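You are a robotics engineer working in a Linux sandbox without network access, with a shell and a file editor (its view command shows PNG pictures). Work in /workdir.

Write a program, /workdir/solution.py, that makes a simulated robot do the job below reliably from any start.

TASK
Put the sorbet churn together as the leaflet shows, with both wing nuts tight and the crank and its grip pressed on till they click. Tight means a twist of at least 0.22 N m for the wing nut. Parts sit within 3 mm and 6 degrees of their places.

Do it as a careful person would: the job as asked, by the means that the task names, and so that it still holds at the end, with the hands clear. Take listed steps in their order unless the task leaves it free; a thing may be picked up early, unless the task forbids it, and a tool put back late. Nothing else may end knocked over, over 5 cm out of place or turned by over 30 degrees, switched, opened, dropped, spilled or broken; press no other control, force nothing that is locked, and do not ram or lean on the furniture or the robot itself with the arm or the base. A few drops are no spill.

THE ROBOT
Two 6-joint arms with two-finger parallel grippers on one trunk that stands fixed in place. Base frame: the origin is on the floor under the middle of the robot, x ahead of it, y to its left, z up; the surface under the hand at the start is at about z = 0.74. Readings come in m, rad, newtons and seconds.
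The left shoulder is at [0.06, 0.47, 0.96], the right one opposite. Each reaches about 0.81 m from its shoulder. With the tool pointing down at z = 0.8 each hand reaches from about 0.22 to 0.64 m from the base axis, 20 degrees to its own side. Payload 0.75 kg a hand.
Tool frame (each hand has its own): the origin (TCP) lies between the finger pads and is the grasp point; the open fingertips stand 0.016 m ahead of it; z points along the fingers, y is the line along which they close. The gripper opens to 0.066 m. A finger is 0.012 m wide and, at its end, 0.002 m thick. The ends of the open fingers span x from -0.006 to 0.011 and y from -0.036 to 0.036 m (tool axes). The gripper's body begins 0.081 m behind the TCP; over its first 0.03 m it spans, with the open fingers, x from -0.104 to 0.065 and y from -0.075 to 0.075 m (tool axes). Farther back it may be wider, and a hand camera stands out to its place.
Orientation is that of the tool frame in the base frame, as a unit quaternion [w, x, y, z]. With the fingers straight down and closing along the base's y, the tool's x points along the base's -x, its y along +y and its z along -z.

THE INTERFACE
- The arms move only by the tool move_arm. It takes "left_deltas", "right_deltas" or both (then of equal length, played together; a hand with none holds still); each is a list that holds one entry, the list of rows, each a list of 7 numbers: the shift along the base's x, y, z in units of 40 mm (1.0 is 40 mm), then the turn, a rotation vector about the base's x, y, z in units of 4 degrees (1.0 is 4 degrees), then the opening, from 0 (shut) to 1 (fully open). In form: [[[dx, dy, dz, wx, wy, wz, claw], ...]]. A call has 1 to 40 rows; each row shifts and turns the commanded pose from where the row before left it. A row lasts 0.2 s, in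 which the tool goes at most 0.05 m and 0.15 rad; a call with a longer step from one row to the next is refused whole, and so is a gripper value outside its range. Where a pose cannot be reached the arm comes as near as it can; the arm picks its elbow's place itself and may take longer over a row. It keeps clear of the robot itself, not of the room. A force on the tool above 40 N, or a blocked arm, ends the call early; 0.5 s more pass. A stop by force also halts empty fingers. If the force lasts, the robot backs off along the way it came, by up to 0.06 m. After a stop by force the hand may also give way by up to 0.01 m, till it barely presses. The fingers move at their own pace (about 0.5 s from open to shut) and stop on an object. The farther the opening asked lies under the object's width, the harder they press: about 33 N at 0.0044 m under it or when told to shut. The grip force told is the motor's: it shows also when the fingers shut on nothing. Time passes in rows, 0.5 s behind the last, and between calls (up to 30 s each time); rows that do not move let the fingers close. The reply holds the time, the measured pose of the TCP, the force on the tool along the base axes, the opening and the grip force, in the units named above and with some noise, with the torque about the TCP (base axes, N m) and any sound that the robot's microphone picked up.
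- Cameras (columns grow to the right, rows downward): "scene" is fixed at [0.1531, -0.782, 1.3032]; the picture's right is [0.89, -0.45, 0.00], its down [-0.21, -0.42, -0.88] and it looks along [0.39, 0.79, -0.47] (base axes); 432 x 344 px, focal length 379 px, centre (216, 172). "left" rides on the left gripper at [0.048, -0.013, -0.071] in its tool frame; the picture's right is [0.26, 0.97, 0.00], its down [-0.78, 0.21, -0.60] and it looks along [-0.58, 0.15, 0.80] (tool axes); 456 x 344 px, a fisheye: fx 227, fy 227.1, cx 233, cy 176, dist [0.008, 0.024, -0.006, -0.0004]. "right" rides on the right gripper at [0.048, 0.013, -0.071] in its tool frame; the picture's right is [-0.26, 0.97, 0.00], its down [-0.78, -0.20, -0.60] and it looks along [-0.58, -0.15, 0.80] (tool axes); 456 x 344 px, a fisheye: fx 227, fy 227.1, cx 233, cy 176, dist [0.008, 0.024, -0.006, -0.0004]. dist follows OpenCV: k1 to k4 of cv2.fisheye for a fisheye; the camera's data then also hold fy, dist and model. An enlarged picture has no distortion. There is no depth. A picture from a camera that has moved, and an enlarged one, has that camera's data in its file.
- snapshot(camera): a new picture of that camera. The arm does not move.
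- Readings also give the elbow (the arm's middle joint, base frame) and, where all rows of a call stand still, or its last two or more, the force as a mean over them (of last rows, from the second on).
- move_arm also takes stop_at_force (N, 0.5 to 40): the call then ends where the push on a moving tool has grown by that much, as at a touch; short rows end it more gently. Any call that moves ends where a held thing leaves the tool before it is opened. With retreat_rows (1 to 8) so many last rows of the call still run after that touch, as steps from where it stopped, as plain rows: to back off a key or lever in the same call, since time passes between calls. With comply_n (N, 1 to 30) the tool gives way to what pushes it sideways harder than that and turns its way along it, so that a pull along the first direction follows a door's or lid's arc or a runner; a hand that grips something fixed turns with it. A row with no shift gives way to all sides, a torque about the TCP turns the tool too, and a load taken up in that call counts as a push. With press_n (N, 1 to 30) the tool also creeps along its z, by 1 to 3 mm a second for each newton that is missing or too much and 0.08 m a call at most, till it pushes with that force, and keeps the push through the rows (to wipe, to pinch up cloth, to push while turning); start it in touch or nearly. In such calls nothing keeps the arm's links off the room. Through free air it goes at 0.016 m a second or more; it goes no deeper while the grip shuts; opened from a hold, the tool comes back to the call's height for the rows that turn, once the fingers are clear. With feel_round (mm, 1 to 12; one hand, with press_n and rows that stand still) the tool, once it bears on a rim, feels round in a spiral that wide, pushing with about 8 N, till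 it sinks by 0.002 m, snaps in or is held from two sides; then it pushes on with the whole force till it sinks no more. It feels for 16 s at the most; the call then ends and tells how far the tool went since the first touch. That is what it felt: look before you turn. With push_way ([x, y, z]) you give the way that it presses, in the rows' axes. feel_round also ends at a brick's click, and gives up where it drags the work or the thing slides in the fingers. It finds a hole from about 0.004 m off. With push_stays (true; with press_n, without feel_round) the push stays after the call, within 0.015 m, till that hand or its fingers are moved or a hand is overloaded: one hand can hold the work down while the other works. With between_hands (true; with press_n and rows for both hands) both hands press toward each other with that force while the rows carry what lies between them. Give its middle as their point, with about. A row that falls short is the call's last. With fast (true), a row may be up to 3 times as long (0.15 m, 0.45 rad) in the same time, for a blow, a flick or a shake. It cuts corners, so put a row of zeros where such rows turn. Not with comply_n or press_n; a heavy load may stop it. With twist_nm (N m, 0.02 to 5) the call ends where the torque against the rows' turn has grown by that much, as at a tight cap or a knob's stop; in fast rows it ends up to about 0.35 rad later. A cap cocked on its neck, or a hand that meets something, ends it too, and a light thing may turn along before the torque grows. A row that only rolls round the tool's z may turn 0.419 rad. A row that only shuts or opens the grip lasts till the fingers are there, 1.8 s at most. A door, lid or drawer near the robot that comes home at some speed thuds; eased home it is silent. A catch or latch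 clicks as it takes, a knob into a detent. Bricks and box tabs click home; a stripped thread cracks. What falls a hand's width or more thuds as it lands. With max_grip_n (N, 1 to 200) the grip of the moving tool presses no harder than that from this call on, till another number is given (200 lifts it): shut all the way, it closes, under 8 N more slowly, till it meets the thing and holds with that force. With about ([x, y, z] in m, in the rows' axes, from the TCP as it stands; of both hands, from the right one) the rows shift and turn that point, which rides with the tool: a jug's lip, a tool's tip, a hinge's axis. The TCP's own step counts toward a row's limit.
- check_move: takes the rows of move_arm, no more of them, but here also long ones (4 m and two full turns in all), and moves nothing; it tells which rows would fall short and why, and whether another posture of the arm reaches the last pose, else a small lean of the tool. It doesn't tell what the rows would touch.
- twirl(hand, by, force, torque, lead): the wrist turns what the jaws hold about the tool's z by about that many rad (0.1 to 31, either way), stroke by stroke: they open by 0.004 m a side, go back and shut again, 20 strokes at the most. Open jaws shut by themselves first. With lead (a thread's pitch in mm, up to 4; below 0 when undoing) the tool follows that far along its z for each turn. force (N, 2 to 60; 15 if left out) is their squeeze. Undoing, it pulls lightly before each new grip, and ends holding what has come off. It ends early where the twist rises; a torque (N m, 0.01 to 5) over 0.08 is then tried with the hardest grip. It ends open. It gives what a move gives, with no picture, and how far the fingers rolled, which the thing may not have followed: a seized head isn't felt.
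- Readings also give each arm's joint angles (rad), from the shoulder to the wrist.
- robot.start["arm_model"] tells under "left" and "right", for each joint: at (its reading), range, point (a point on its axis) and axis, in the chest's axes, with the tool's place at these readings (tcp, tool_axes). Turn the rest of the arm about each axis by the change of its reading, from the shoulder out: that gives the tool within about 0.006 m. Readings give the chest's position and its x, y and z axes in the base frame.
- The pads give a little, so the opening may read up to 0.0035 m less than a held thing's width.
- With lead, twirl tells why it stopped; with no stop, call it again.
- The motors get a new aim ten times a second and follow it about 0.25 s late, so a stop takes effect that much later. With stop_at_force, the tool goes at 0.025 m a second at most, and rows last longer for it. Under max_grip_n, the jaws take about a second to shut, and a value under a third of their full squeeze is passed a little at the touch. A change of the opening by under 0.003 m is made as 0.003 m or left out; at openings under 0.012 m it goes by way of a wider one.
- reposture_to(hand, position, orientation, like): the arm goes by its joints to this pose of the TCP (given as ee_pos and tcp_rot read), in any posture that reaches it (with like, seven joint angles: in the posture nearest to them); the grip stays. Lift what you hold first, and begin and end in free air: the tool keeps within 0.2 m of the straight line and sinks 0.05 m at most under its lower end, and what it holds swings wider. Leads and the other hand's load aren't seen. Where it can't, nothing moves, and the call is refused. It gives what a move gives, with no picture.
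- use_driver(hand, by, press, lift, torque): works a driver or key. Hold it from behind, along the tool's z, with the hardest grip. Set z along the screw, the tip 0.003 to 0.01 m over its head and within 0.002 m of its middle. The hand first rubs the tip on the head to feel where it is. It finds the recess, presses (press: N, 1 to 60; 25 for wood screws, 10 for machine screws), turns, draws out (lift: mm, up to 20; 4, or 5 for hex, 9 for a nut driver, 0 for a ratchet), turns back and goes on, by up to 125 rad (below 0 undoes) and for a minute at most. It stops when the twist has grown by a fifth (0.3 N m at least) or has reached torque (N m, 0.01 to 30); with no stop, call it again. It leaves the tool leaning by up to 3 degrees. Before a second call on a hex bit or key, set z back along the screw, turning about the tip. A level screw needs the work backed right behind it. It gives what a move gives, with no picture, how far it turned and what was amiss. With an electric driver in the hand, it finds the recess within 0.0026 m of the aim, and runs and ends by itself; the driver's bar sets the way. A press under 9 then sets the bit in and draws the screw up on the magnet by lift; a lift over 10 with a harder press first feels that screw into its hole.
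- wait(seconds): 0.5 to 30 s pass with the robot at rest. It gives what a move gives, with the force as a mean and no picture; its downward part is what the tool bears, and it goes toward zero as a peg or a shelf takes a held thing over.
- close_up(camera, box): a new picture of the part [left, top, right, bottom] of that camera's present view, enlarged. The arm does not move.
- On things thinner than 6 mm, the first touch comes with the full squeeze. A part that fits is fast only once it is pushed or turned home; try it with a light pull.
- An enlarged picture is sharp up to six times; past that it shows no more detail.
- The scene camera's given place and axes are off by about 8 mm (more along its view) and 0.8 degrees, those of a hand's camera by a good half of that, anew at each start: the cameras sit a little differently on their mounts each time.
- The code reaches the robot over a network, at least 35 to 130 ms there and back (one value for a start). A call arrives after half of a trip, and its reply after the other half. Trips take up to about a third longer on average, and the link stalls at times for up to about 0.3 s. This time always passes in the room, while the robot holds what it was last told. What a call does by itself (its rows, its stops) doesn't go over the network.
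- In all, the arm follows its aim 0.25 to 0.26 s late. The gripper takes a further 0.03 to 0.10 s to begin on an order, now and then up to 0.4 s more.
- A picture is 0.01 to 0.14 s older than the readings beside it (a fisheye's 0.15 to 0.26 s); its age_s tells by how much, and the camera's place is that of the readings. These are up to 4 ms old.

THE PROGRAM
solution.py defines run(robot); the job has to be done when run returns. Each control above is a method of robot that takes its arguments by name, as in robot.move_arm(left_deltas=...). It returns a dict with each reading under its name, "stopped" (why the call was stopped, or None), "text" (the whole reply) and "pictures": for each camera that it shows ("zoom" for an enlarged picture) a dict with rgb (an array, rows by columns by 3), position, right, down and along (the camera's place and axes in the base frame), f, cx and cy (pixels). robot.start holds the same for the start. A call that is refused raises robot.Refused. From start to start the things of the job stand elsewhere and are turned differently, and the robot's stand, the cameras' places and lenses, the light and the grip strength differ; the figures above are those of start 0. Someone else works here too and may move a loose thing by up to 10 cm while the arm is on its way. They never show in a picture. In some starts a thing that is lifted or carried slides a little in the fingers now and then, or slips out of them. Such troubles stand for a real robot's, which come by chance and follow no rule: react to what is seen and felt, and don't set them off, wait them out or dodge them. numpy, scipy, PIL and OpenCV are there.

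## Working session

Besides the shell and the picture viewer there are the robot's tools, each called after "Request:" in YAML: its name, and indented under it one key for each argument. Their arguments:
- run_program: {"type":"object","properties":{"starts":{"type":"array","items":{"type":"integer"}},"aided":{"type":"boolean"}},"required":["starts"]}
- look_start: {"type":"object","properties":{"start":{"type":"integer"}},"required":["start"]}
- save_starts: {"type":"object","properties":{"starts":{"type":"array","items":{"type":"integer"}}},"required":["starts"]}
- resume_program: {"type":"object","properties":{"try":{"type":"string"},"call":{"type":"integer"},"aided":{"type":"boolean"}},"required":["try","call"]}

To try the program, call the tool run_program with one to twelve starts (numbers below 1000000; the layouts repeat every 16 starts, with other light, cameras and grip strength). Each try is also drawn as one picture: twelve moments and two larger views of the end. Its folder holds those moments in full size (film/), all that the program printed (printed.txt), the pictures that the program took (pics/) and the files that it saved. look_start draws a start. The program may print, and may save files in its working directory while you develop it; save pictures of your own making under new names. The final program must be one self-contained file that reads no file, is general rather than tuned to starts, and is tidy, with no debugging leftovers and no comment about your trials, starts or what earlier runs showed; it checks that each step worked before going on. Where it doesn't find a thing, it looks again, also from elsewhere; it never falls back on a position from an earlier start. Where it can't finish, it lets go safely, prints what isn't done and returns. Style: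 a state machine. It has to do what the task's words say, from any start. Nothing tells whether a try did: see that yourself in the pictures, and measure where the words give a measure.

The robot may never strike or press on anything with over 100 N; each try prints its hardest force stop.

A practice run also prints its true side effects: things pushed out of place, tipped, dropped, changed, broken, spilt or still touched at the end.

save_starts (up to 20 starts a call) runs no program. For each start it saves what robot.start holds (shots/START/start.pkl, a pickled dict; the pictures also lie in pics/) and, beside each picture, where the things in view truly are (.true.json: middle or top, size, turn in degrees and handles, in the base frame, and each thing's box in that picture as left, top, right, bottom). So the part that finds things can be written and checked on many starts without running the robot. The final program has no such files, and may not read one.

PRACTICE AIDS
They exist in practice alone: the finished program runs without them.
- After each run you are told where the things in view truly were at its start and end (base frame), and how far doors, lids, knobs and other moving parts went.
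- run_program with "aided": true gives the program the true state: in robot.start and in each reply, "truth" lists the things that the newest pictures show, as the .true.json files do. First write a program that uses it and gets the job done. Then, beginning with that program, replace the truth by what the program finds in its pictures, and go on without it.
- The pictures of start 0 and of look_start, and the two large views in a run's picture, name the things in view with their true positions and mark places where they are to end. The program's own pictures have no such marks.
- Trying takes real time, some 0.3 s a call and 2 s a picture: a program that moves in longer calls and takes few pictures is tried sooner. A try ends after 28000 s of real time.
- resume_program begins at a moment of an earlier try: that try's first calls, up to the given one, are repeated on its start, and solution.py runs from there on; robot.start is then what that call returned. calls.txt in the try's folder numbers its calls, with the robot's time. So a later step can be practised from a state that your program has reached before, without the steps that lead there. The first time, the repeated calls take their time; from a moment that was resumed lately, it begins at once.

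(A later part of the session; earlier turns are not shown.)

```bash
cd /workdir; cat src/g_hands.py src/i_job.py
```

```text
# ---------------------------------------------------------------------------------------------------- handling

NEARLY, IN_HAND = (4, 4, 1.5, .5, .5, 5), (1.5, 1, 1.5, 2, 4, 3)
SWINGS = sorted(range(-35, 36, 5), key=abs)
AXLE, SPARE = .07, 14 * MM


class Load:
    """A part in a hand: its pose in the tool's frame and its width between the fingers."""

    def __init__(self, part, pose, width):
        self.part, self.pose, self.width = part, pose, width

    def fills(self, gap):
        return max(self.width - 4.5 * MM, .5 * MM) < gap < self.width + 2.5 * MM

    def swung(self, degrees):
        """The poses that the part has if it pivots between the finger pads."""
        return shift(z=.012) @ turn('y', np.array(degrees) * DEG) @ shift(z=-.012) @ self.pose

    def guesses(self, tool, swings):
        """Two rounds of poses that the part may have; one that hangs by a round shaft may also have twisted."""
        twists = turn('z', np.array((0, -11, 11) if self.part.kind.swings else (0,)) * DEG)
        poses = (tool @ self.swung(swings))[:, None] @ twists
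        return poses[0], poses[1:].reshape(-1, 4, 4)


class Handler(Bench):
    """Picks parts up, sets them down and draws the tub over the table."""

    def __init__(self, robot):
        super().__init__(robot)
        self.reserved = np.zeros((0, 3))

    def measure(self, part, rounds, spread, pictures, about=None, least=None):
        """The pose of a part in pictures, or None. The guesses are tried round by round, till one fits well."""
        fits, least = [], LEAST_QUALITY[part.name] if least is None else least
        for guesses in rounds:
            fits += [Fit(part.shape, guess, doubt(guess, spread, about), pictures, self.others(part)) for guess in guesses]
            best = max(fits, key=lambda fit: fit.quality)
            if best.quality > least + .1:
                break
        return best.pose if best.quality > least else None

    def sight(self, arm, part, spread=NEARLY, spins=()):
        """Measures a standing part with one camera."""
        picture = arm.look(move(part.pose, part.shape.points) + self.rng.uniform(-.01, .01, part.shape.points.shape))
        pose = self.measure(part, ([part.pose], part.pose @ turn('z', np.array(spins) * DEG)), spread, [picture])
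        if pose is None:
            raise Lost(part)
        part.put(pose)

    def take(self, arm, part, grasp, width):
        """Shuts the fingers on a part, after a last look at it."""
        arm.spread = width + OPENING
        arm.claw = min(arm.spread / OPEN, 1.)
        self.travel(arm, inverse(arm.hand, backed(part.pose @ grasp, HOVER)))
        self.sight(arm, part)
        tool = part.pose @ grasp
        tool = nudged(tool, np.r_[0, 0, 0, np.cross(tool[:3, 1], unit(tool[:3, 1] * (1, 1, 0)))])
        tool = raised(tool, max(part.skin[:, 2].min() + MM - move(tool, FINGER_POINTS)[:, 2].min(), 0))
        part.failed.append((arm.hand, tool))
        for height in (.035, .018, .007):
            arm.reach(raised(tool, height))
        arm.settle(tool, close=.9 * MM)
        if norm(arm.miss(tool)[:3]) > 4 * MM:
            raise Trouble(f'the fingers did not get to the {part.name}')
        arm.grip(0)
        load = Load(part, inv(tool) @ part.pose, width)
        if not load.fills(arm.gap):
            raise Trouble(f'the fingers did not get the {part.name}')
        part.failed.pop()
        arm.load = load

    def pick(self, arm, part, grasp, width, lift):
        self.take(arm, part, grasp, width)
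        arm.rise(lift)
        if part.kind.swings:
            self.dangle(arm)
        self.feel(arm)

    @staticmethod
    def dangle(arm):
        """Slackens the grip by degrees, so that the part swings nearly upright, and tightens it again."""
        for squeeze in (18, 12, 8, 6, 4, 200):
            arm.play(np.array([arm.aim] * 5), max_grip_n=squeeze)
        arm.load.pose = max(arm.load.swung(range(-180, 180)), key=lambda pose: (arm.tool @ pose)[2, 2])

    def feel(self, arm):
        """Measures how a part sits in the fingers, with that hand's camera."""
        load, tool = arm.load, arm.tool
        picture = arm.look(move(tool @ load.swung((-10, 10)), load.part.shape.points).reshape(-1, 3))
        pose = self.measure(load.part, load.guesses(tool, SWINGS), IN_HAND, [picture], tool @ shift(z=.012))
        if pose is not None:
            load.pose = inv(tool) @ pose

    def release(self, arm):
        """Opens the fingers and lifts them off."""
        arm.unload()
        arm.grip(arm.spread)
        arm.rise(HOVER)

    def set_down(self, arm, pose):
        part = arm.load.part
        self.travel(arm, inverse(arm.hand, raised(pose @ inv(arm.load.pose), HOVER)))
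        self.feel(arm)
        tool = pose @ inv(arm.load.pose)
        for height in (.025, .007):
            arm.reach(raised(tool, height))
        arm.line(raised(tool, -3 * MM))
        self.release(arm)
        part.put(pose)
        self.sight(arm, part)

    def put_back(self, arm):
        """Sets the held part down wherever the hand can."""
        load = arm.load
        places, waste = self.stops(load.part)
        poses = (places[:, None] @ load.part.kind.alike).reshape(-1, 4, 4)
        costs = self.room().cost(arm.hand, poses @ inv(load.pose), load.width + OPENING, HOVER)
        if costs.min(initial=np.inf) == np.inf:
            raise Trouble(f'there is no place to set the {load.part.name} down')
        self.set_down(arm, poses[(costs + np.repeat(waste, len(load.part.kind.alike))).argmin()])

    def lower(self, arm):
        """Lowers the held part straight down till it bears on something, and lets go."""
        for _ in range(5):
            arm.press(3)
        self.release(arm)

    def stops(self, part):
        """Free places on the table for a part, and a cost for each that favours leaving wide spaces whole."""
        empty = self.bare & (self.room(part).heights < TABLE + MM) & (self.from_reserved(part) > .012)
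        free = cv2.distanceTransform(np.uint8(empty), cv2.DIST_L2, 5) * Room.STEP
        reach = np.min([norm(Room.PLACES - shoulder[:2]) for shoulder in SHOULDER.values()], 0)
        poses = []
        for rest in part.kind.usual + [np.eye(4)] * (part.name == 'grip'):
            outline = thinned(move(rest, part.shape.points) * (1, 1, 0), .008)
            cells = (free > np.ptp(outline, axis=0)[:2].min() / 2 + SPARE) & (reach > .27) & (reach < .68)
            spots = shift(*Room.PLACES[::2, ::2][cells[::2, ::2]].T, TABLE)
            for yaw in np.arange(0, 2 * np.pi if len(part.kind.yaws(rest)) > 1 else .1, np.pi / 6):
                fitting = spots[free.flat[Room.cell(move(spots @ turn('z', yaw), outline))].min(-1) > SPARE]
                while len(fitting):
                    spot = fitting[(free + .05 * reach).flat[Room.cell(fitting[:, :2, 3])].argmin()]
                    poses.append(spot @ turn('z', yaw) @ rest)
                    fitting = fitting[norm((fitting - spot)[:, :2, 3]) > .07]
        poses = np.array(poses).reshape(-1, 4, 4)
        return poses, 8 * np.minimum(free.flat[Room.cell(move(poses, part.shape.middle))], .1)

    # ---- the tub

    def tub_goal(self):
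        """Where both arms reach into the tub, and the right hand stands upright over both studs."""
        x = max(self.front + .095, .38)
        reach = min(.5 + (x - .38) / 2, .53)
        way = np.array([x - SHOULDER['right'][0], 0])
        way[1] = np.sqrt(reach ** 2 - way[0] ** 2)
        now = heading(self.tub.pose[:, 0])
        return shift(*SHOULDER['right'][:2] + way, TABLE) @ turn('z', now + wrap(heading(way) + np.pi / 2 - now, np.pi))

    def tub_is_handy(self):
        studs = move(self.tub.pose, [(k * STUD, 0, 0) for k in both(1)])
        miss = offset(self.tub.pose, self.tub_goal())
        return norm(studs[:, :2] - SHOULDER['right'][:2]).max() < .547 and norm(miss[:2]) < .025 and miss[0] < .015

    def ghosts(self, slack=.012):
        """The tub's skin at the places round its goal where it may come to stand."""
        skin = move(self.tub_goal() @ inv(self.tub.pose), self.tub.skin)
        return [skin + (x, y, 0) for x, y in itertools.product(both(slack), repeat=2)]

    def hemmed_in(self):
        """The parts that no hand could take once the tub stands at its goal."""
        room = Room(self.ground, self.ghosts())
        return [part for part in self.standing(self.tub)
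                if grasp_costs(room, part.kind, part.pose[None], HOVER)[0].min() == np.inf]

    def tub_way(self, grip, goal):
        """The poses by which the tub, led by a point of its rim, comes to its goal: it trails like a cart."""
        axle = shift(*-AXLE * unit(grip[:2])) @ turn('z', heading(grip))
        start, end = self.tub.pose @ axle, goal @ axle
        way, first = end[:2, 3] - start[:2, 3], heading(start[:, 0])
        course = first + wrap(heading(way) - first) if norm(way) > .012 else first
        marks = np.array([(*start[:2, 3], first), (*start[:2, 3], course), (*end[:2, 3], course),
                          (*end[:2, 3], course + wrap(heading(end[:, 0]) - course))])
        length = np.r_[0, np.cumsum(norm(np.diff(marks, axis=0) * (1, 1, .16)) + 1e-9)]
        x, y, yaw = (np.interp(np.linspace(0, length[-1], 40), length, column) for column in marks.T)
        return shift(x, y, TABLE) @ turn('z', yaw) @ inv(axle), length[-1] / 39

    def plan_draw(self):
        """The hand, the grasp and the tub's poses of the pull that brings it nearest to its goal."""
        tub, goal, plans = self.tub, self.tub_goal(), []
        room = Room(self.ground, [tub.skin])
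        grasps = (tub.kind.alike[:, None] @ tub.kind.grasps).reshape(-1, 4, 4)
        for hand in HANDS:
            costs = room.cost(hand, tub.pose @ grasps, tub.kind.widths[0] + OPENING, HOVER)
            for grasp, cost in zip(grasps[costs < np.inf], costs[costs < np.inf]):
                poses, step = self.tub_way(grasp[:3, 3], goal)
                q = inverse(hand, poses @ grasp)
                good = within(q, .08) & (q[:, 4] > .3) & within(inverse(hand, raised(poses @ grasp, HOVER)), .03)
                done = int(np.cumprod(good & (abs(np.diff(q, axis=0, prepend=q[:1])).max(1) < .2)).sum())
                if done > 3:
                    left = norm(offset(poses[done - 1], goal) * (1, 1, 1, 0, 0, .1))
                    stretch = max(1.2 - q[:done, 2].min(), 0)
                    plans.append((left + .35 * step * done + .004 * cost + .12 * stretch, hand, grasp, poses[:done]))
        if not plans:
            raise Trouble('no hand can draw the tub')
        return min(plans, key=lambda plan: plan[0])[1:]

    def reserve(self, grasp, poses):
        """Notes the space that the tub and the hand that draws it pass through."""
        goal = self.tub_goal()
        sweep = np.r_[poses, [nudged(poses[-1], k * offset(poses[-1], goal)) for k in np.linspace(0, 1, 20)]]
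        tub = thinned(move(inv(self.tub.pose), self.tub.skin), 6 * MM)
        tub[:, 2] = np.where(norm(tub[:, :2]) < .1, 0, .095)
        tools = np.r_[poses @ grasp, backed(poses[[0, -1]] @ grasp, HOVER)]
        self.reserved = np.r_[move(sweep, tub).reshape(-1, 3), move(tools, hand_points(.03)).reshape(-1, 3)]

    def from_reserved(self, part):
        """How far each cell lies from the reserved space, as far as that is low enough to matter to a part."""
        outside = np.ones(Room.CELLS, np.uint8)
        outside.flat[Room.cell(self.reserved[self.reserved[:, 2] < part.skin[:, 2].max() + .015])] = 0
        return cv2.distanceTransform(outside, cv2.DIST_L2, 5) * Room.STEP

    def in_the_way(self):
        return [part for part in self.standing(self.tub)
                if not part.fitted and self.from_reserved(part).flat[Room.cell(part.skin)].min() < SPARE]

    def draw(self, hand, grasp, poses):
        """Draws the tub along in short steps, lifting a little so that it does not tip."""
        arm, tub = self.use(hand), self.tub
        self.take(arm, tub, grasp, tub.kind.widths[0])
        marks, lift, stops = list(poses @ grasp), .016, 0
        for _ in range(110):
            step = arm.miss(marks[0]) * (1, 1, 0, 0, 0, 1)
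            length = norm(step * (1, 1, 1, .1, .1, .1))
            if length < (.014 if len(marks) > 1 else .006):
                marks.pop(0)
            else:
                try:
                    arm.line(raised(arm.tool, lift) if lift else nudged(arm.tool, step * min(1, .014 / length)), .033)
                    lift = 0
                except Stop:
                    lift, stops = .016 + SAG, stops + 1
            if not marks or stops > 4:
                break
        arm.relax()
        self.release(arm)
        self.find_tub(arm)

    def find_tub(self, arm):
        """Measures the tub anew; what stands in it has gone along."""
        (built, whole), before = self.built(), self.tub.pose
        riders = [part for part in self.standing() if part in built or self.inside(part)]
        for distance in (.32, .42, .36):
            self.aim(arm, move(flat(before), whole.middle), distance, np.array([-.4, -.4 * SIDE[arm.hand], 1]))
            picture = arm.look()
            pose = self.spot_tub(whole, picture, ON_TABLE)
            if pose is not None:
                fit = Fit(whole, pose, doubt(pose, ON_TABLE), [picture, arm.look(move(pose, whole.points))], self.others(*built))
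                if fit.quality > LEAST_QUALITY['tub']:
                    for part in riders:
                        part.put(fit.pose @ inv(before) @ part.pose)
                    return
        raise Trouble('the tub is not to be seen')


# --------------------------------------------------------------------------------------------------------- job

ORDER = ('can', 'pack', 'dasher', 'lid', 'bridge', 'bush', 'nut', 'crank', 'grip')
FASTENING = {'nut': 'screw', 'crank': 'click', 'grip': 'click'}
PATIENCE = 8


class Job:
    """The state machine. Each state is a method that returns the name of the next one."""

    def __init__(self, robot):
        self.churn, self.state, self.move = Churn(robot), 'survey', None
        self.trouble, self.mishaps, self.freed, self.turns = None, collections.Counter(), set(), 0

    @property
    def arm(self):
        return self.churn.arms[self.move.hand]

    @property
    def part(self):
        return self.move and self.move.part

    def step(self):
        try:
            self.state = getattr(self, self.state)()
        except (Trouble, ValueError) as trouble:
            print(f'{self.state}: {trouble}')
            self.trouble = trouble
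            self.mishaps[self.part] += 1
            self.state = 'recover' if self.mishaps[self.part] < PATIENCE else 'finish'

    def survey(self):
        self.churn.survey(self.churn.calibrate())
        return 'choose'

    def choose(self):
        """Picks the next step of the leaflet."""
        churn = self.churn
        churn.search()
        if not any(churn.inside(part) for part in churn.standing()) and not churn.tub_is_handy():
            return 'draw_tub'
        churn.reserved = np.zeros((0, 3))
        for name in ORDER:
            parts = [part for part in churn.named(name) if not part.fitted]
            for part in parts:
                if part.fast and name == 'crank' and abs(churn.askew(part)) > 3.5 * DEG and self.turns < 4:
                    return 'square'
                if part.fast or name not in FASTENING and churn.sits(part):
                    part.fitted = True
                    return 'choose'
                if name in FASTENING and churn.is_started(part) and (name == 'nut' or self.mishaps[part] % 3 < 2):
                    self.move = Move(0, part, 'right', None, None, part.pose, True)
                    return 'screw' if name == 'nut' else 'push_home'
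            if parts:
                return self.begin([churn.plan(part) for part in parts])
        return 'finish'

    def begin(self, moves):
        self.move = min(moves, key=lambda move: move.cost)
        if self.move.cost == np.inf:
            raise Trouble(f'no hand can move the {self.part.name}')
        return 'pick'

    def draw_tub(self):
        """Draws the tub nearer; first moves what stands in its way, and what it would hem in."""
        churn = self.churn
        plan = churn.plan_draw()
        churn.reserve(*plan[1:])
        parts = churn.in_the_way()
        if parts:
            wide = [part for part in parts if part.name in ('can', 'lid')]
            moves = [churn.plan(part, early=True) for part in wide]
            if all(move.cost == np.inf for move in moves):
                moves += [churn.plan(part, early=True) for part in parts if part not in wide]
            return self.begin(moves)
        for part in [part for part in churn.hemmed_in() if part not in self.freed]:
            self.freed.add(part)
            way = churn.plan(part, early=True)
            if way.cost < np.inf:
                return self.begin([way])
        churn.draw(*plan)
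        return 'choose'

    def pick(self):
        arm = self.churn.use(self.move.hand, self.part.middle)
        self.churn.pick(arm, self.part, self.move.grasp, self.move.width, self.churn.lift(self.part))
        return 'insert' if self.move.is_goal else 'set_down'

    def set_down(self):
        self.churn.set_down(self.churn.use(self.move.hand, self.move.pose[:3, 3]), self.move.pose)
        return 'choose'

    def insert(self):
        self.churn.insert(self.arm, self.churn.choose_seat(self.arm))
        return FASTENING.get(self.part.name, 'let_go')

    def screw(self):
        churn, nut = self.churn, self.part
        if self.arm.load:
            churn.start_nut(self.arm)
        churn.screw(self.arm, nut)
        nut.fast = True
        nut.put(churn.seated(nut))
        self.arm.rise(HOVER)
        self.arm.grip(OPEN)
        churn.find_tub(self.arm)
        return 'choose'

    def click(self):
        churn, part, arm = self.churn, self.part, self.arm
        part.fast = churn.click(arm)
        if not part.fast and churn.height(arm, churn.nearest_seat(part, arm.tool @ arm.load.pose)) < -6 * MM:
            raise Trouble(f'the {part.name} has missed its seat')
        return 'let_go'

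    def push_home(self):
        self.part.fast = self.churn.push_home(self.part)
        if not self.part.fast:
            raise Trouble(f'the {self.part.name} does not click')
        return 'check'

    def square(self):
        self.turns += 1
        self.churn.square_crank(self.part)
        return 'check'

    def let_go(self):
        self.churn.release(self.arm)
        self.arm.grip(OPEN)
        return 'check'

    def check(self):
        self.churn.check(self.part)
        if not self.churn.sits(self.part):
            raise Trouble(f'the {self.part.name} is beside its place')
        return 'choose'

    def recover(self):
        """Frees the hands, and finds out where things are."""
        churn, part = self.churn, self.part
        for arm in churn.arms.values():
            if arm.load and (arm.load.part is churn.tub or arm.load.part.fast):
                self.trouble = Lost(arm.unload())
                arm.relax()
            elif arm.load and not arm.load.fills(arm.gap):
                self.trouble = Lost(arm.unload())
            churn.back_out(arm)
        if not churn.surveyed:
            return 'survey'
        if isinstance(self.trouble, Lost):
            churn.find_again(self.trouble.part)
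        elif part in churn.standing() and part.name in FASTENING and churn.inside(part):
            churn.find_again(part)
        if not (part and self.arm.load):
            return 'choose'
        churn.feel(self.arm)
        again = self.move.is_goal and self.mishaps[part] % 3 and not isinstance(self.trouble, Misgrasp)
        return 'insert' if again else 'put_back'

    def put_back(self):
        self.churn.put_back(self.churn.use(self.move.hand))
        self.churn.find_tub(self.arm)
        return 'choose'

    def finish(self):
        """Sets down what a hand still holds, takes the hands clear and tells what is not done."""
        churn = self.churn
        for arm in sorted(churn.arms.values(), key=lambda arm: not arm.load):
            if arm.load and (arm.load.part is churn.tub or arm.load.part.fast or not arm.load.fills(arm.gap)):
                arm.unload()
            for action in (churn.back_out, churn.put_back, churn.lower, churn.park):
                try:
                    if arm.load or action in (churn.back_out, churn.park):
                        action(arm)
                except (Trouble, ValueError) as trouble:
                    print(f'finish: {trouble}')
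        undone = [part.name for name in ORDER for part in churn.named(name) if not part.fitted]
        print('Not fitted: ' + ', '.join(undone) if undone else 'The churn is put together.')


def run(robot):
    job = Job(robot)
    while job.state:
        job.step()
```

```bash
cd /workdir; cat src/h_churn.py
```

```text
# ---------------------------------------------------------------------------------------------------- assembly

Seat = collections.namedtuple('Seat', 'on z entry stations steady guide', defaults=((), None))
# For each part: what it sits on and how high (mm); the height over that seat at which it enters something, those by
# which it goes on down and those at which the hand steadies it; and the loose part over which it slides.
SEATS = {'can': Seat('tub', 18, 130, (118, 98, 55, 25, 14, 8, 3), (3,)),
         'pack': Seat('tub', 18, 130, (115, 96, 55, 20, 9, 3.5), (3.5,)),
         'dasher': Seat('can', 4, 130, (122, 116, 110, 103, 90, 55, 25, 14, 5), (116, 14)),
         'lid': Seat('can', 120, 82, (75, 66, 56, 35, 14, 10, 4), guide='dasher'),
         'bridge': Seat('tub', 172, 48, (40, 32, 29, 20, 10, 3)),
         'bush': Seat('bridge', 2, 48, (41, 32, 23, 13, 4), guide='dasher'),
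         'nut': Seat('bridge', 12, 14, (16, 11)),
         'crank': Seat('dasher', 182.5, 16, (18, 10), guide='dasher'),
         'grip': Seat('crank', 9, 27, (29, 21, 14), guide='crank')}
ROOMY = ('can', 'pack')  # these have room to stand beside their places
CLEAR, RELATIVE = 16 * MM, (3, 3, 3, .4, .4, .8)
WING_ROOM, LOOSE, LOST_MOTION, TIGHT = 52 * MM, 25.5 * MM, 41 * DEG, .4
TOPS = {'crank': (16.5, 13), 'grip': (55, 2)}  # where fingertips press on a part, and how far apart (mm)
LIGHT_PUSH = {'press_n': 3, 'push_way': [0, 0, -1]}


class Misgrasp(Trouble):
    """A part cannot be brought to its place as it is held."""


class Churn(Handler):
    """Fits the parts into the tub. The idle hand's camera watches from the side."""

    def __init__(self, robot):
        super().__init__(robot)
        self.posts = {}

    def base(self, name, tub):
        """The pose of the part of that name in the churn: as measured, or as it is to be in a tub at that pose."""
        if name == 'tub':
            return tub
        part, seat = self.named(name)[0], SEATS[name]
        return part.pose if part.fitted else raised(self.base(seat.on, tub), seat.z * MM)

    def seats(self, part, tub):
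        """The free places for a part in the churn."""
        name = part.name
        below = self.base(SEATS[name].on, tub)
        axis = (below if name == 'crank' else upright(below)) @ shift(z=SEATS[name].z * MM)
        spins = turn('z', np.arange(0, 2 * np.pi / len(part.kind.alike) - .01, 15 * DEG))
        if name == 'pack':
            places = axis @ turn('z', np.arange(45, 360, 90) * DEG) @ shift(CAP)
        elif name == 'nut':
            places = np.concatenate([axis @ shift(k * STUD) @ spins for k in both(1)])
        elif name == 'crank':
            places = axis @ turn('z', both(np.pi / 2))
        elif name == 'bridge':
            places = axis[None]
        else:
            places = axis @ shift(PIN * (name == 'grip')) @ spins
        taken = [other.pose for other in self.standing(part) if other.name == name and self.inside(other)]
        return np.array([place for place in places if all(norm((place - other)[:2, 3]) > .04 for other in taken)])

    def like_seats(self, part):
        return (self.seats(part, self.tub.pose)[:, None] @ part.kind.alike).reshape(-1, 4, 4)

    def nearest_seat(self, part, pose):
        seats = self.like_seats(part)
        return seats[norm(offset(seats, pose[None]) * (1, 1, 1, .05, .05, .05)).argmin()]

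    def seated(self, part):
        """The pose of a part if it stands in its nearest seat, turned as it is."""
        return frame(flat(part.pose)[:3, :3], self.nearest_seat(part, part.pose)[:3, 3])

    def likely(self, part):
        """Two rounds of poses that a part in the churn may have: as noted or seated; then higher or turned."""
        seat, leaning = self.seated(part), part.name == 'dasher' and not self.named('lid')[0].fitted
        leans = turn('x', np.array((0, -2.5, 2.5, -4.5, 4.5) if leaning else (0,)) * DEG)
        heights = np.array([0, *(height for height in SEATS[part.name].stations if height < 45)]) * MM
        period = 360 / len(part.kind.alike) if part.name in ('dasher', 'nut', 'crank') else 1
        spins = turn('z', np.arange(0, period, 12) * DEG)
        return [part.pose, *seat @ leans], (raised(seat, heights)[:, None] @ spins).reshape(-1, 4, 4)

    def lift(self, part):
        """How far a part is lifted straight up when it is taken."""
        return SEATS[part.name].entry * MM + CLEAR if self.inside(part) else NECK + .02 if part.kind.swings else HOVER

    def plan(self, part, early=False):
        """The next move of a part; an early one only takes it out of the tub's way."""
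        room = stop_room = goal_room = self.room(part)
        tub = self.tub.pose
        if early:
            tub, stop_room, goal_room = self.tub_goal(), Room(room.heights, self.ghosts()), Room(self.ground, self.ghosts(0))
        return cheapest_move(part, self.lift(part), self.seats(part, tub), SEATS[part.name].entry * MM + CLEAR,
                             lambda: self.stops(part), (room, stop_room, goal_room), early)

    def watch(self, arm):
        """Takes the idle arm to where its camera sees the churn from the side."""
        tub, q = self.posts.get(arm.hand, (None, None))
        if tub is None or norm((tub - self.tub.pose)[:3, 3]) > .02:
            target, side = move(self.tub.pose, (0, 0, .18)), np.array([-.2, -SIDE[arm.hand], .7])
            tall = Room(self.room().heights, [move(self.tub.pose, lattice(both(130), both(130), (290, 300), 4))])
            q, stray = tall.vantages(arm, target, .42, side, .15, self.rng)
            q = q[(stray + .3 * norm(q[:, 3:] - (0, 1, 0))).argmin()]
            self.posts[arm.hand] = self.tub.pose, q
        if abs(arm.q - q).max() > .06:
            self.travel(arm, q)

    def hover(self, arm, tool):
        """Brings one hand to a pose over the churn, and the other to where it watches."""
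        other = self.other(arm)
        if SIDE[arm.hand] * (arm.tool - tool)[1, 3] > .08:
            self.park(other)
        else:
            self.watch(other)
        self.travel(arm, inverse(arm.hand, tool))
        self.watch(other)

    def views(self, points, part, pose):
        """Both cameras' pictures of the points, each tied to the churn by what it shows of it beside a part at pose."""
        built, whole = self.built(part)
        near = move(self.tub.pose, whole.points)
        away = norm(near - points.mean(0))
        near, pictures = near[away < away.min() + .06], []
        for arm in self.arms.values():
            picture, other, best = arm.look(np.r_[points, near]), self.other(arm), None
            picture.fingers += fingers(other.tool, other.gap) + [(BODY, other.tool)]
            for coarse in (3 * MM, 6 * MM):
                fit = Fit(whole, self.tub.pose, doubt(self.tub.pose, RELATIVE, frame(p=near.mean(0))), [picture],
                          self.others(part, *built) + [(part.shape, pose)], coarse)
                if abs(offset(self.tub.pose, fit.pose)[5]) < 1.5 * DEG and fit.quality > (best.quality if best else .25):
                    best = fit
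                if fit.quality > .4:
                    break
            if best:
                picture.anchor(self.tub.pose, best)
                pictures.append(picture)
        if not pictures:
            raise Lost(self.tub)
        return pictures

    def gauge_load(self, arm, spread=(2, 2, 2, 2, 3, 3), swings=SWINGS[:7]):
        """Measures the held part against the churn, and anew what it is to slide over; tells whether it was seen."""
        load, tool = arm.load, arm.tool
        part, guess = load.part, tool @ load.pose
        pictures = self.views(move(guess, part.shape.points), part, guess)
        pose = self.measure(part, load.guesses(tool, swings), spread, pictures, tool)
        if pose is None:
            return False
        load.pose = inv(tool) @ pose
        for guide in self.named(SEATS[part.name].guide):
            pose = self.measure(guide, self.likely(guide), (.5, .5, .5, 1, 1, 2), pictures,
                                least=0 if guide.name == 'dasher' else None)
            if pose is None:
                raise Lost(guide)
            guide.put(pose)
        return True

    def height(self, arm, goal):
        """How far the held part is over a pose."""
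        return (arm.tool @ arm.load.pose - goal)[2, 3]

    def way_in(self, part, goal):
        """The poses by which a part goes down to its seat. The first is just over where it enters.

        The lid and the bush first follow the dasher's shaft, which may lean, and then draw it to the middle.
        """
        seat = SEATS[part.name]
        poses = raised(goal, np.array([seat.entry + 5, *seat.stations]) * MM)
        if part.name in ('lid', 'bush'):
            shaft = self.named('dasher')[0].pose
            poses[:4, :2, 3] = move(shaft, np.outer(poses[:4, 2, 3] - shaft[2, 3], UP))[:, :2]
        return poses

    def line_up(self, arm, goal):
        """Brings the held part, by sight, to just over where it enters. Returns its seat as last measured."""
        load = arm.load
        self.hover(arm, raised(self.way_in(load.part, goal)[0] @ inv(load.pose), CLEAR))
        if load.part.name == 'nut':
            for angle in np.array(both(2.9)) * (1 if arm.wrist() > 0 else -1):
                arm.spin(angle)
        for height in (5 * MM, 0, 0):
            before = load.pose
            if not self.gauge_load(arm):
                raise Trouble(f'the {load.part.name} does not sit in the fingers as it should')
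            goal = self.nearest_seat(load.part, goal)
            pose = self.way_in(load.part, goal)[0]
            arm.settle(raised(pose @ inv(load.pose), height), load.pose[:3, 3], (1 if height else .5) * MM)
            if not height and norm(offset(before, load.pose) * (1, 1, 1, .05, .05, .05)) < 1.2 * MM:
                break
        return goal

    def sink(self, arm, pose, slack=3 * MM):
        """Lets the held part down to a pose; where it bears on a rim, it feels round for the hole."""
        arm.line(pose @ inv(arm.load.pose))
        for _ in range(2):
            height = self.height(arm, pose)
            if height > slack and arm.force[2] < 12:
                arm.line(raised(pose @ inv(arm.load.pose), max(height - 5 * MM, 0)))
        if self.height(arm, pose) > slack:
            arm.press(10, feel_round=4)
            arm.ease()
        if self.height(arm, pose) > slack:
            raise Trouble(f'the {arm.load.part.name} does not go in')

    def best_seat(self, arm, holds):
        """The seat that the hand reaches best, and with which of the poses that the part may have in it; or None."""
        part = arm.load.part
        goals = self.like_seats(part)
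        tools = (goals[:, None] @ inv(holds)).reshape(-1, 4, 4)
        room, rise = self.room(), SEATS[part.name].entry * MM + CLEAR
        costs = np.minimum(room.cost(arm.hand, tools, arm.load.width + OPENING, rise),
                           3 + room.cost(arm.hand, raised(tools, 6 * MM), arm.load.width + OPENING / 2, rise - 6 * MM, 0))
        k = costs.argmin()
        return (goals[k // len(holds)], holds[k % len(holds)]) if costs[k] < np.inf else None

    def choose_seat(self, arm):
        """The seat for the held part. A hanging part is left to swing anew till the hand can lean as it has to."""
        load = arm.load
        for extra in (12, 22, 4, None):
            choice = self.best_seat(arm, load.pose[None])
            if choice:
                return choice[0]
            choice = load.part.kind.swings and extra and self.best_seat(arm, load.swung(range(-90, 91, 5)))
            if not choice:
                raise Misgrasp(f'the {load.part.name} cannot be brought to its place as it is held')
            tool = raised(choice[0] @ inv(choice[1]), SEATS[load.part.name].entry * MM + CLEAR)
            lean = turn('y', extra * DEG * np.sign(tool[2, 0]))
            self.hover(arm, tool @ shift(z=.012) @ lean @ shift(z=-.012))
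            self.dangle(arm)
            self.feel(arm)

    def insert(self, arm, goal):
        """Lines the held part up and lets it down into its seat, or to where its fastening begins."""
        load, seat, goal = arm.load, SEATS[arm.load.part.name], self.line_up(arm, goal)
        for station, pose in zip(seat.stations, self.way_in(load.part, goal)[1:]):
            if self.height(arm, pose) > 0:
                self.sink(arm, pose)
            if station in seat.steady:
                if load.part.name in ROOMY:
                    self.gauge_load(arm, (1.5, 1.5, 1, .3, .3, 2), [0])
                arm.settle(pose @ inv(load.pose), load.pose[:3, 3], .7 * MM)
        if load.part.name in ('dasher', 'lid', 'bridge', 'bush'):
            arm.line(goal @ inv(load.pose))

    # ---- fastening

    @staticmethod
    def start_nut(arm):
        """Presses the held nut on its thread, turns it in and lets go."""
        arm.press(3)
        arm.roll(min(Q_HIGH[5] - arm.wrist(), np.pi), .3, twist_nm=.15, **LIGHT_PUSH)
        arm.unload()
        arm.ease()
        arm.grip(WING_ROOM)

    @staticmethod
    def nut_grasp(arm, nut, way):
        """The tool's pose on a nut from which the wrist can roll farthest that way."""
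        tools = raised(upright(nut.pose), 3 * MM) @ nut.kind.alike @ nut.kind.grasps[0]
        rolls = way * arm.wrist(tools)
        return tools[np.where(rolls > Q_LOW[5], rolls, np.inf).argmin()]

    def sight_nut(self, arm, nut):
        self.sight(arm, nut, (2, 2, 2, .5, .5, 10), range(15, 180, 15))

    def stroke(self, arm, nut, angle, step, twist, pushing=False):
        """Turns a nut on its stud, and tells whether the twist came to that much.

        Unless they are to push it on its thread, the fingers stay loose and drive its wings: so they do not drag the tub.
        """
        tool = self.nut_grasp(arm, nut, np.sign(angle))
        back = arm.wrist(tool) - arm.wrist()
        arm.settle(tool @ turn('z', -back), close=2 * MM)
        arm.spin(back)
        arm.settle(tool, close=1.2 * MM)
        arm.grip(0 if pushing else LOOSE)
        before = arm.wrist()
        angle = np.clip(before + angle, Q_LOW[5], Q_HIGH[5]) - before
        stopped = arm.roll(angle, step, twist_nm=twist, **LIGHT_PUSH if pushing else {})['stopped']
        turned = arm.wrist() - before
        nut.put(nut.pose @ turn('z', (0 if pushing else np.clip(turned, *both(LOST_MOTION))) - turned))
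        if pushing or stopped:
            arm.ease()
        arm.grip(WING_ROOM)
        if pushing or stopped:
            arm.rise(10 * MM)
        self.sight_nut(arm, nut)
        return 'torque' in (stopped or '')

    def screw(self, arm, nut):
        """Runs a nut down, stroke by stroke, and tightens it. One that binds on the way is turned back."""
        if norm(arm.tool[:3, 3] - nut.middle) > .025:
            arm.claw, tool = WING_ROOM / OPEN, self.nut_grasp(arm, nut, 1)
            self.hover(arm, raised(tool, HOVER))
            arm.reach(raised(tool, .025))
        self.sight_nut(arm, nut)
        top = nut.pose[2, 3]
        for count in range(24):
            idle = count > 2 and top - nut.pose[2, 3] < .8 * MM < self.miss(nut)[2] - 3 * MM
            if self.stroke(arm, nut, 6, .3, .12, idle):
                if self.miss(nut)[2] > 4 * MM:
                    for _ in range(2):
                        self.stroke(arm, nut, -6, .3, .5)
                elif self.stroke(arm, nut, 1.95, .05, TIGHT):
                    return
        raise Trouble('the nut does not get tight')

    @staticmethod
    def click(arm):
        """Presses down, harder and harder, and tells whether that was heard to click. It stops if the fingers slide."""
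        heard, top = '', None
        for force in (7, 13, 18, 22, 26, 29):
            heard += arm.press(force)['text'].partition('heard:')[2].partition('\n')[0]
            top = top or arm.tool[2, 3]
            clicked = 'snap' in heard or 'click' in heard
            if clicked or top - arm.tool[2, 3] > 9 * MM:
                break
        arm.ease()
        return clicked

    def push_home(self, part):
        """Presses on the top of a part that is on its seat, with the fingertips; tells whether it clicks."""
        height, gap = TOPS[part.name]
        tools = np.array([part.pose @ turn('z', a) @ pinch for a in np.arange(4) * np.pi / 2
                          for pinch, _ in pinches((0, 0, height), 0, (0,), (0, 8), 17)])
        costs = np.array([self.room(part).cost(hand, tools, gap * MM, HOVER) for hand in HANDS])
        if costs.min() == np.inf:
            raise Trouble(f'no hand reaches the top of the {part.name}')
        arm, grasp = self.use(HANDS[costs.min(1).argmin()]), inv(part.pose) @ tools[costs.min(0).argmin()]
        self.travel(arm, inverse(arm.hand, raised(part.pose @ grasp, .04)))
        self.sight(arm, part)
        arm.grip(gap * MM)
        arm.reach(raised(part.pose @ grasp, .015))
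        arm.settle(raised(part.pose @ grasp, 3 * MM), close=.8 * MM)
        clicked = self.click(arm)
        arm.rise(HOVER)
        arm.grip(OPEN)
        return clicked

    def askew(self, crank):
        """The turn that sets the crank across the bridge, with its pin toward the right arm."""
        near = heading(SHOULDER['right'] - crank.pose[:3, 3])
        return wrap(near + wrap(heading(self.tub.pose[:, 1]) - near, np.pi) - heading(crank.pose[:, 0]))

    def square_crank(self, crank):
        """Takes the crank by its hub and turns it across the bridge, as far as a hand can."""
        angle, width = self.askew(crank), crank.kind.widths[0]
        turns = turn('z', np.linspace(0, angle, int(abs(angle) / (4 * DEG)) + 2))
        room, ways = self.room(crank, *self.named('dasher')), []
        for hand, grasp in itertools.product(HANDS, crank.kind.grasps[crank.kind.fitting]):
            tools = upright(crank.pose) @ turns @ grasp
            costs, q = room.cost(hand, tools, width + OPENING, HOVER), inverse(hand, tools)
            done = int(np.cumprod((costs < np.inf) & (abs(np.diff(q, axis=0, prepend=q[:1])).max(1) < .3)).sum())
            if done > 1:
                ways.append((.1 * (len(turns) - done) + costs[:done].max(), hand, grasp, turns[:done]))
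        if not ways:
            raise Trouble('no hand can turn the crank')
        _, hand, grasp, turns = min(ways, key=lambda way: way[0])
        arm = self.use(hand)
        self.take(arm, crank, grasp, width)
        axis = frame(p=move(arm.tool, arm.load.pose[:3, 3]))
        arm.follow(inverse(hand, axis @ turns @ inv(axis) @ arm.tool), .08)
        self.release(arm)
        arm.grip(OPEN)
        self.find_tub(arm)
        self.watch(self.other(arm))

    # ---- checking and recovering

    def miss(self, part):
        """The step from the nearest seat to a part."""
        return offset(self.nearest_seat(part, part.pose), part.pose)

    def check(self, part):
        """Measures a part that has been let go in the churn."""
        pictures = self.views(move(part.pose, part.shape.points), part, part.pose)
        tilt = {'pack': .3, 'dasher': 3}.get(part.name, 1.5)
        pose = self.measure(part, self.likely(part), (2, 2, 2, tilt, tilt, 3), pictures)
        if pose is None:
            raise Lost(part)
        part.put(pose)

    def sits(self, part):
        """Whether a part is in its place. The dasher leans till the lid holds it."""
        miss = self.miss(part)
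        return (norm(miss[:2]) < (2.3 if part.name in ROOMY else 4) * MM and abs(miss[2]) < 3 * MM
                and norm(miss[3:5]) < (6.5 if part.name == 'dasher' else 4) * DEG
                and (part.name != 'pack' or abs(miss[5]) < 4.5 * DEG))

    def is_started(self, part):
        """Whether a part that has to be fastened is on its stud, shaft or pin."""
        miss = self.miss(part)
        return norm(miss[:2]) < 4 * MM and miss[2] < (SEATS[part.name].entry - 4) * MM and norm(miss[3:5]) < 12 * DEG

    def back_out(self, arm):
        """Lifts a hand, and what it holds, clear of what is round it."""
        if arm.load:
            arm.load.part.put(arm.tool @ arm.load.pose)
            lowest = arm.load.part.skin[:, 2].min()
            top = self.room().grown[2][Room.cell(arm.load.part.skin)].max()
            if lowest < top:
                arm.rise(top - lowest + 5 * MM)
            return
        if arm.claw == 0:
            arm.grip(arm.spread)
        if self.room().over(move(arm.tool, hand_points(arm.gap)), 2).min() < .02:
            arm.rise(HOVER)

    def find_in_churn(self, part):
        """Looks for a part in its nearest seat and over it; tells whether it is there."""
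        last = part.pose
        part.put(self.seated(part))
        self.watch(self.arms['left'])
        self.aim(self.arms['right'], part.middle, .25, np.array([-.3, -.4, 1]))
        try:
            self.check(part)
        except Lost:
            part.put(last)
        return part.pose is not last

    def find_again(self, part):
        """Looks for a part that is not where it was: in its seat if it may be there, else round about."""
        if part is self.tub or norm((part.pose - self.seated(part))[:2, 3]) < .04:
            self.find_tub(self.use('left' if self.arms['right'].load else 'right'))
            if part is self.tub or self.find_in_churn(part) or part.fast or part.fitted:
                return
        near = part.middle * (1, 1, 0) + UP * TABLE
        part.put(None)
        self.search(near)
```

```bash
cd /workdir; cat dev/hook.py; cat dev/lg.sh; grep -c "would meet" runs/*/log.txt | grep -v ":0"; ls runs/042_start20 | head -30
```

```text
# ---- development harness
import pickle as _pk, os as _os, sys as _sys, time as _time
np.set_printoptions(precision=1, suppress=True, linewidth=200)
class Tap:
    def __init__(s, rb):
        s.rb=rb; s.n=0; s.start=rb.start; s.Refused=rb.Refused; s.truth=rb.start.get('truth'); s.log=open('log.txt','a',buffering=1); s.r=rb.start
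    def __getattr__(s, name):
        def call(**kw):
            s.n+=1
            r=getattr(s.rb,name)(**kw)
            if r.get('truth'): s.truth=r['truth']
            if 'clock' in r and 'left_ee_pos' in r:
                s.r=r
                extra=[l for l in r['text'].split('\n') if l and not l.startswith(('left_','right_','chest','clock','left joint','right joint'))]
                h=kw.get('hand') or ('left' if 'left_deltas' in kw else 'right')
                o={k:v for k,v in kw.items() if 'deltas' not in k}
                if name!='wait' or extra:
                    rows=np.array(kw.get(h+'_deltas',[[[0]*7]])[0])
                    L(f"#{s.n} t{r['clock']:.0f} {name[:4]} {h[0]} {o or ''} n{len(rows)} d{rows[:,:3].sum(0)*40} p{np.array(r[h+'_ee_pos'])*1e3} F{r[h+'_wrist_force']} T{r[h+'_wrist_torque'][2]} q{r[h+'_joint angles'][-1]:.2f} gap{r[h+'_finger_gap']*1e3:.1f} {[e[:260] for e in extra] or ''}")
            return r
        return call
def L(*a): print(*a,file=_tap.log)
def fmt(v): return np.r_[v[:3]/MM,v[3:]/DEG]
_fit0=Fit.__init__;_nfit=[0]
def _fit(s,shape,guess,cov,pictures,others=(),*a,**k):
    _fit0(s,shape,guess,cov,pictures,others,*a,**k)
    name=[n for n,v in SHAPES.items() if v is shape];name=name[0] if name else 'whole';_nfit[0]+=1
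    L(f"  fit{_nfit[0]} #{_tap.n} {name} q{s.quality:.2f} n{s.count} d{fmt(offset(guess,s.pose))} sd{fmt(np.sqrt(np.diag(s.covariance)))} at{s.pose[:3,3]/MM} y{heading(s.pose[:,0])/DEG:.1f}")
    ims=[]
    for p in pictures[:2]:
        im=p.rgb.copy()
        for u in p.outline(shape,s.pose,others)[1]: cv2.circle(im,(int(u[0]*16),int(u[1]*16)),10,(255,0,255),-1,cv2.LINE_AA,4)
        ims.append(cv2.copyMakeBorder(im,0,max(0,456-im.shape[0]),0,0,0)[:456])
    if ims: cv2.imwrite(f'fits/{_nfit[0]:03d}_{name}.jpg',np.hstack(ims)[...,::-1])
    if DUMP and name not in('tub','whole'):
        _pk.dump((name,guess,cov,s.pose,[(p.rgb,p.f,p.lens,p.centre,p.pose,[m for _,m in p.fingers],p.slack) for p in pictures],[([n for n,v in SHAPES.items() if v is a][0],b) for a,b in others],a,k),open(f'fits/{_nfit[0]:03d}.pkl','wb'))
Fit.__init__=_fit;DUMP=1
class _P(_pk.Pickler):
    def persistent_id(s,o):
        if o is _tap: return 'robot'
        if isinstance(o,Kind): return 'K'+o.name
        if isinstance(o,Shape): return 'S'+([n for n,v in SHAPES.items() if v is o]+['finger'])[0]
        if isinstance(o,type) and o.__module__==__name__: return 'C'+o.__name__
class _U(_pk.Unpickler):
    def persistent_load(s,k): return _tap if k=='robot' else KINDS[k[1:]] if k[0]=='K' else SHAPES.get(k[1:],FINGER) if k[0]=='S' else globals()[k[1:]]
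def checkpoint(job,tag):
    _P(open(f'ck/{_tap.n}.pkl','wb'),2).dump(job);L(f'== {tag} #{_tap.n} cpu{_time.process_time():.0f}')
def begin(robot):
    global _tap
    for d in('fits','ck'): _os.makedirs(d,exist_ok=True)
    _tap=Tap(robot)
    if robot.start['clock']>0:
        t,n=open('/workdir/resume.txt').read().split();_tap.n=int(n)
        return _tap,_U(open(f'/workdir/runs/{t}/ck/{n}.pkl','rb')).load()
    return _tap,None
TN={'churn tub':'tub','churn can':'can','cold pack':'pack','dasher':'dasher','can lid':'lid','churn bridge':'bridge','brass bush':'bush','wing nut':'nut','crank':'crank','crank grip':'grip'}
def truths(name=None): return [(TN[t['name']],t['centre'],t['yaw'],t['tilt']) for t in _tap.truth or [] if t['name'] in TN and name in(None,TN[t['name']])]
def showmap(b,name='map.png'):
    r=b.room();im=np.dstack([np.clip((r.heights-TABLE)*900,0,255)]*3).astype(np.uint8);im[b.bare&(r.heights<TABLE+.001)]=(0,90,0)
    cv2.imwrite(name,im[60:290,60:420][::-1,::-1])

_line0=Arm.line
def _line(s,pose,*a,**k):
    q0=s.q;l0=s.lead.copy();r=_line0(s,pose,*a,**k)
    L(f"     miss{fmt(s.miss(pose))} want{(inverse(s.hand,pose)-q0)[:3]/DEG} got{(s.q-q0)[:3]/DEG} lead{l0[:3]/DEG}>{s.lead[:3]/DEG}");return r
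Arm.line=_line
_l0=Lost.__init__
Lost.__init__=lambda s,p,*a: Trouble.__init__(s,p) if isinstance(p,str) else _l0(s,p,*a)

_chk=Churn.check
def _check(s,part):
    _chk(s,part);t=sorted(truths(part.name),key=lambda t:norm(t[1]-part.middle))[:1]
    L(f"  CHECK {part.name} miss{fmt(s.miss(part))} mid{part.middle/MM} tub{s.tub.pose[:2,3]/MM} y{heading(s.tub.pose[:,0])/DEG:.1f} truth{t}{truths('tub')}")
Churn.check=_check
_st=Job.step
def _step(s):
    t,st=s.trouble,s.state;_st(s)
    if s.trouble is not t:
        L('  TROUBLE',st,s.trouble)
        if not isinstance(s.trouble,Trouble):
            import traceback;L(''.join(traceback.format_exception(s.trouble)))
Job.step=_step
# lg.sh run from-pattern [to]  : log without calls (with 'to': with calls)
f=$(ls -d /workdir/runs/$1* | head -1)/log.txt
if [ -z "$3" ]; then sed -n "/$2/,\$p" $f | grep -v '^#\|== choose\|== draw_tub\|^ *miss'; else sed -n "/$2/,/$3/p" $f; fi | sed "s/'stops so far[^']*'//; s/ \[\]//" | sed 's/ want.*//; s/ sd\[[^]]*\]//; s/  */ /g; s/\[ /[/g; s/ \]/]/g; s/ cpu[0-9]*//; s/ move / /; s/-0\. /0 /g; s/\. / /g; s/\.\]/]/g; s/, / /g' | awk '/^ miss/{printf "%s",$0;next}{printf "\n%s",$0}END{print ""}' | cut -c1-${W:-190}
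runs/042_start20/log.txt:82
runs/042_start28/log.txt:54
runs/042_start30/log.txt:62
runs/042_start31/log.txt:12
calls.txt
ck
film
film.png
fits
log.txt
map.png
pics
printed.txt
solution.py
```

```bash
cd /workdir; for r in 20 28 30 31; do echo "=== $r"; grep -n "would meet" runs/042_start$r/log.txt | head -4 | cut -c1-700; done; head -c 1500 runs/042_start20/calls.txt; echo; cat runs/042_start20/printed.txt | cut -c1-300 | head -30
```

```text
=== 20
2165:#1172 t1632 move r  n23 d[ -85.7 -209.1 -299.7] p[ 310.9 -377.2  871.4] F[0.4, 1.2, 4.3] T-0.21 q-0.20 gap38.0 ["right hand out of reach, approached as far as the arm can: row 18 (row 18: the arm would meet the robot's body; short by 0.01 m and 0.07 rad)"]
2167:#1175 t1634 move r  n13 d[-44.1  33.3 -86.9] p[ 310.5 -376.8  871.2] F[0.3, 0.3, 4.2] T-0.07 q-0.20 gap38.0 ["right hand out of reach, approached as far as the arm can: row 1 (row 1: the arm would meet the robot's body; short by 0.003 m and 0.017 rad)"]
2169:#1176 t1635 move r  n12 d[ -43.9   31.4 -103.5] p[ 310.4 -376.9  871.1] F[1.8, 1.1, 4.2] T-0.05 q-0.20 gap38.0 ["right hand out of reach, approached as far as the arm can: row 1 (row 1: the arm would meet the robot's body; short by 0.004 m and 0.017 rad)"]
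2171:#1177 t1636 move r  n12 d[ -44.3   29.1 -114.5] p[ 310.4 -376.9  871.1] F[0.5, -0.1, 3.5] T-0.06 q-0.20 gap38.0 ["right hand out of reach, approached as far as the arm can: row 1 (row 1: the arm would meet the robot's body; short by 0.006 m and 0.017 rad)"]
=== 28
2103:#1136 t1516 move r  n2 d[ -0.9  -2.7 -17.9] p[ 216.1 -213.1  814.9] F[0.9, 0.9, 4.6] T-0.11 q-0.41 gap41.8 ["right hand out of reach, approached as far as the arm can: row 1 (row 1: the arm would meet the robot's body; short by 0.007 m and 0.017 rad)", 'stops so far: 1, the hardest at 40 N']
2105:#1137 t1516 move r  n5 d[ -0.5  -2.9 -34. ] p[ 216.  -213.2  814.8] F[0.8, 1.0, 5.4] T-0.05 q-0.41 gap41.8 ["right hand out of reach, approached as far as the arm can: row 2 (row 2: the arm would meet the robot's body; short by 0.008 m and 0.0 rad)", 'stops so far: 1, the hardest at 40 N']
2107:#1138 t1517 move r  n5 d[ -0.   -2.2 -44.6] p[ 215.9 -213.3  814.7] F[1.4, 0.9, 5.7] T-0.1 q-0.41 gap41.8 ["right hand out of reach, approached as far as the arm can: row 1 (row 1: the arm would meet the robot's body; short by 0.004 m and 0.0 rad)", 'stops so far: 1, the hardest at 40 N']
2109:#1139 t1518 move r  n6 d[  1.   -0.7 -51. ] p[ 215.8 -213.4  814.6] F[0.6, 0.0, 4.3] T-0.1 q-0.41 gap41.8 ["right hand out of reach, approached as far as the arm can: row 1 (row 1: the arm would meet the robot's body; short by 0.004 m and 0.0 rad)", 'stops so far: 1, the hardest at 40 N']
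=== 30
2317:#1221 t1478 move r  n2 d[ -5.1  20.3 -25.4] p[ 226.3 -368.2  819.7] F[5.5, 0.2, 0.8] T0.19 q1.00 gap38.1 ["right hand out of reach, approached as far as the arm can: row 1 (row 1: the arm would meet the robot's body; short by 0.016 m and 0.017 rad)", 'stops so far: 1, the hardest at 40 N']
2319:#1222 t1478 move r  n5 d[ -4.4  19.7 -40.4] p[ 226.2 -368.2  819.7] F[4.2, -0.2, 0.3] T0.19 q1.00 gap38.1 ["right hand out of reach, approached as far as the arm can: row 1 (row 1: the arm would meet the robot's body; short by 0.005 m and 0.0 rad)", 'stops so far: 1, the hardest at 40 N']
2321:#1223 t1479 move r  n6 d[ -4.4  19.6 -51.4] p[ 226.1 -368.3  819.6] F[4.6, 0.9, 0.3] T0.14 q1.00 gap38.1 ["right hand out of reach, approached as far as the arm can: row 1 (row 1: the arm would meet the robot's body; short by 0.005 m and 0.0 rad)", 'stops so far: 1, the hardest at 40 N']
2323:#1224 t1480 move r  n6 d[ -4.4  19.6 -58.4] p[ 226.1 -368.3  819.6] F[4.4, 0.2, -0.2] T0.16 q1.00 gap38.1 ["right hand out of reach, approached as far as the arm can: row 1 (row 1: the arm would meet the robot's body; short by 0.005 m and 0.0 rad)", 'stops so far: 1, the hardest at 40 N']
=== 31
2050:#1199 t1475 move r  n2 d[ -0.4   1.8 -18.9] p[ 229.4 -410.2  791.8] F[1.9, 0.5, 5.6] T-0.1 q-0.12 gap66.1 ["right hand out of reach, approached as far as the arm can: row 1 (row 1: the arm would meet the robot's body; short by 0.004 m and 0.0 rad)"]
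2052:#1200 t1476 move r  n2 d[ -0.9   0.6 -23.3] p[ 229.2 -410.3  791.7] F[3.4, 0.0, 5.8] T-0.07 q-0.12 gap66.1 ["right hand out of reach, approached as far as the arm can: row 1 (row 1: the arm would meet the robot's body; short by 0.013 m and 0.0 rad)"]
2054:#1201 t1476 move r  n2 d[ -1.2   1.4 -30.1] p[ 229.  -410.3  791.6] F[2.6, 0.3, 6.1] T-0.05 q-0.12 gap66.1 ["right hand out of reach, approached as far as the arm can: row 1 (row 1: the arm would meet the robot's body; short by 0.015 m and 0.0 rad)"]
2056:#1202 t1477 move r  n2 d[ -1.    1.4 -30. ] p[ 228.6 -410.2  791.4] F[2.5, -0.4, 5.4] T-0.1 q-0.12 gap66.1 ["right hand out of reach, approached as far as the arm can: row 1 (row 1: the arm would meet the robot's body; short by 0.014 m and 0.0 rad)"]
1 5.0 s move_arm
2 7.2 s move_arm
3 8.3 s wait
4 8.4 s snapshot
5 9.8 s close_up
6 13.4 s move_arm
7 14.5 s wait
8 14.6 s snapshot
9 15.6 s close_up
10 18.4 s move_arm
11 19.5 s wait
12 19.6 s snapshot
13 20.7 s close_up
14 24.9 s move_arm
15 26.0 s wait
16 26.1 s snapshot
17 27.3 s close_up
18 31.4 s move_arm
19 32.5 s wait
20 32.7 s snapshot
21 33.8 s close_up
22 37.1 s move_arm
23 38.2 s wait
24 38.3 s snapshot
25 39.6 s close_up
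26 43.7 s move_arm
27 44.8 s wait
28 44.9 s snapshot
29 45.9 s close_up
30 48.3 s move_arm
31 49.5 s wait
32 49.6 s snapshot
33 50.6 s close_up
34 53.0 s move_arm
35 54.1 s wait
36 54.2 s snapshot
37 56.4 s move_arm
38 57.5 s wait
39 57.6 s snapshot
40 60.6 s move_arm
41 61.7 s wait
42 61.9 s snapshot
43 64.0 s move_arm
44 65.2 s wait
45 65.3 s snapshot
46 67.4 s move_arm
47 68.5 s wait
48 68.6 s snapshot
49 70.5 s move_arm
50 71.7 s wait
51 71.8 s snapshot
52 73.7 s move_arm
53 74.8 s wait
54 74.9 s snapshot
55 76.9 s move_arm
56 78.0 s wait
57 78.1 s snapshot
58 85.8 s move_arm
59 91.0 s move_arm
60 92.1 s wait
61 92.3 s snapshot
62 93.5 s close_up
63 96.0 s move_arm
64 97.2 s wait
65 97.3 s snapshot
66 98.3 s close_up
67 105.3 s move_arm
68 106.4 s wait
69 106.5 s snapshot
70 107.8 s close_up
71 111.4 s move_arm
72 112.5 s wait
73 112.7 s snapshot
74 114.0 s close_up
75 120.0 s move_arm
76 121.1 s wait
77 121.3 s snapshot
78 122.3 s snapshot
79 124.7 s move_arm
80 125.8 s wait
81 125.9 s snapshot
82 127.1 s close_up
83 130.6 s move_arm
84 131.7
pick: the pack has slipped out of the fingers
pick: the crank has slipped out of the fingers
pick: the fingers did not get to the grip
pick: the right arm stopped: stopped in row 14 (right hand): the force on the tool passed its limit at 40 N (the readings are from after the stop); the commanded pose is now the measured one
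pick: the right arm has no clear way
pick: the fingers did not get to the grip
pick: the fingers did not get to the grip
pick: something is in the way of the right hand
pick: the fingers did not get to the grip
pick: the right arm has no clear way
finish: the right arm has no clear way
Not fitted: grip
```

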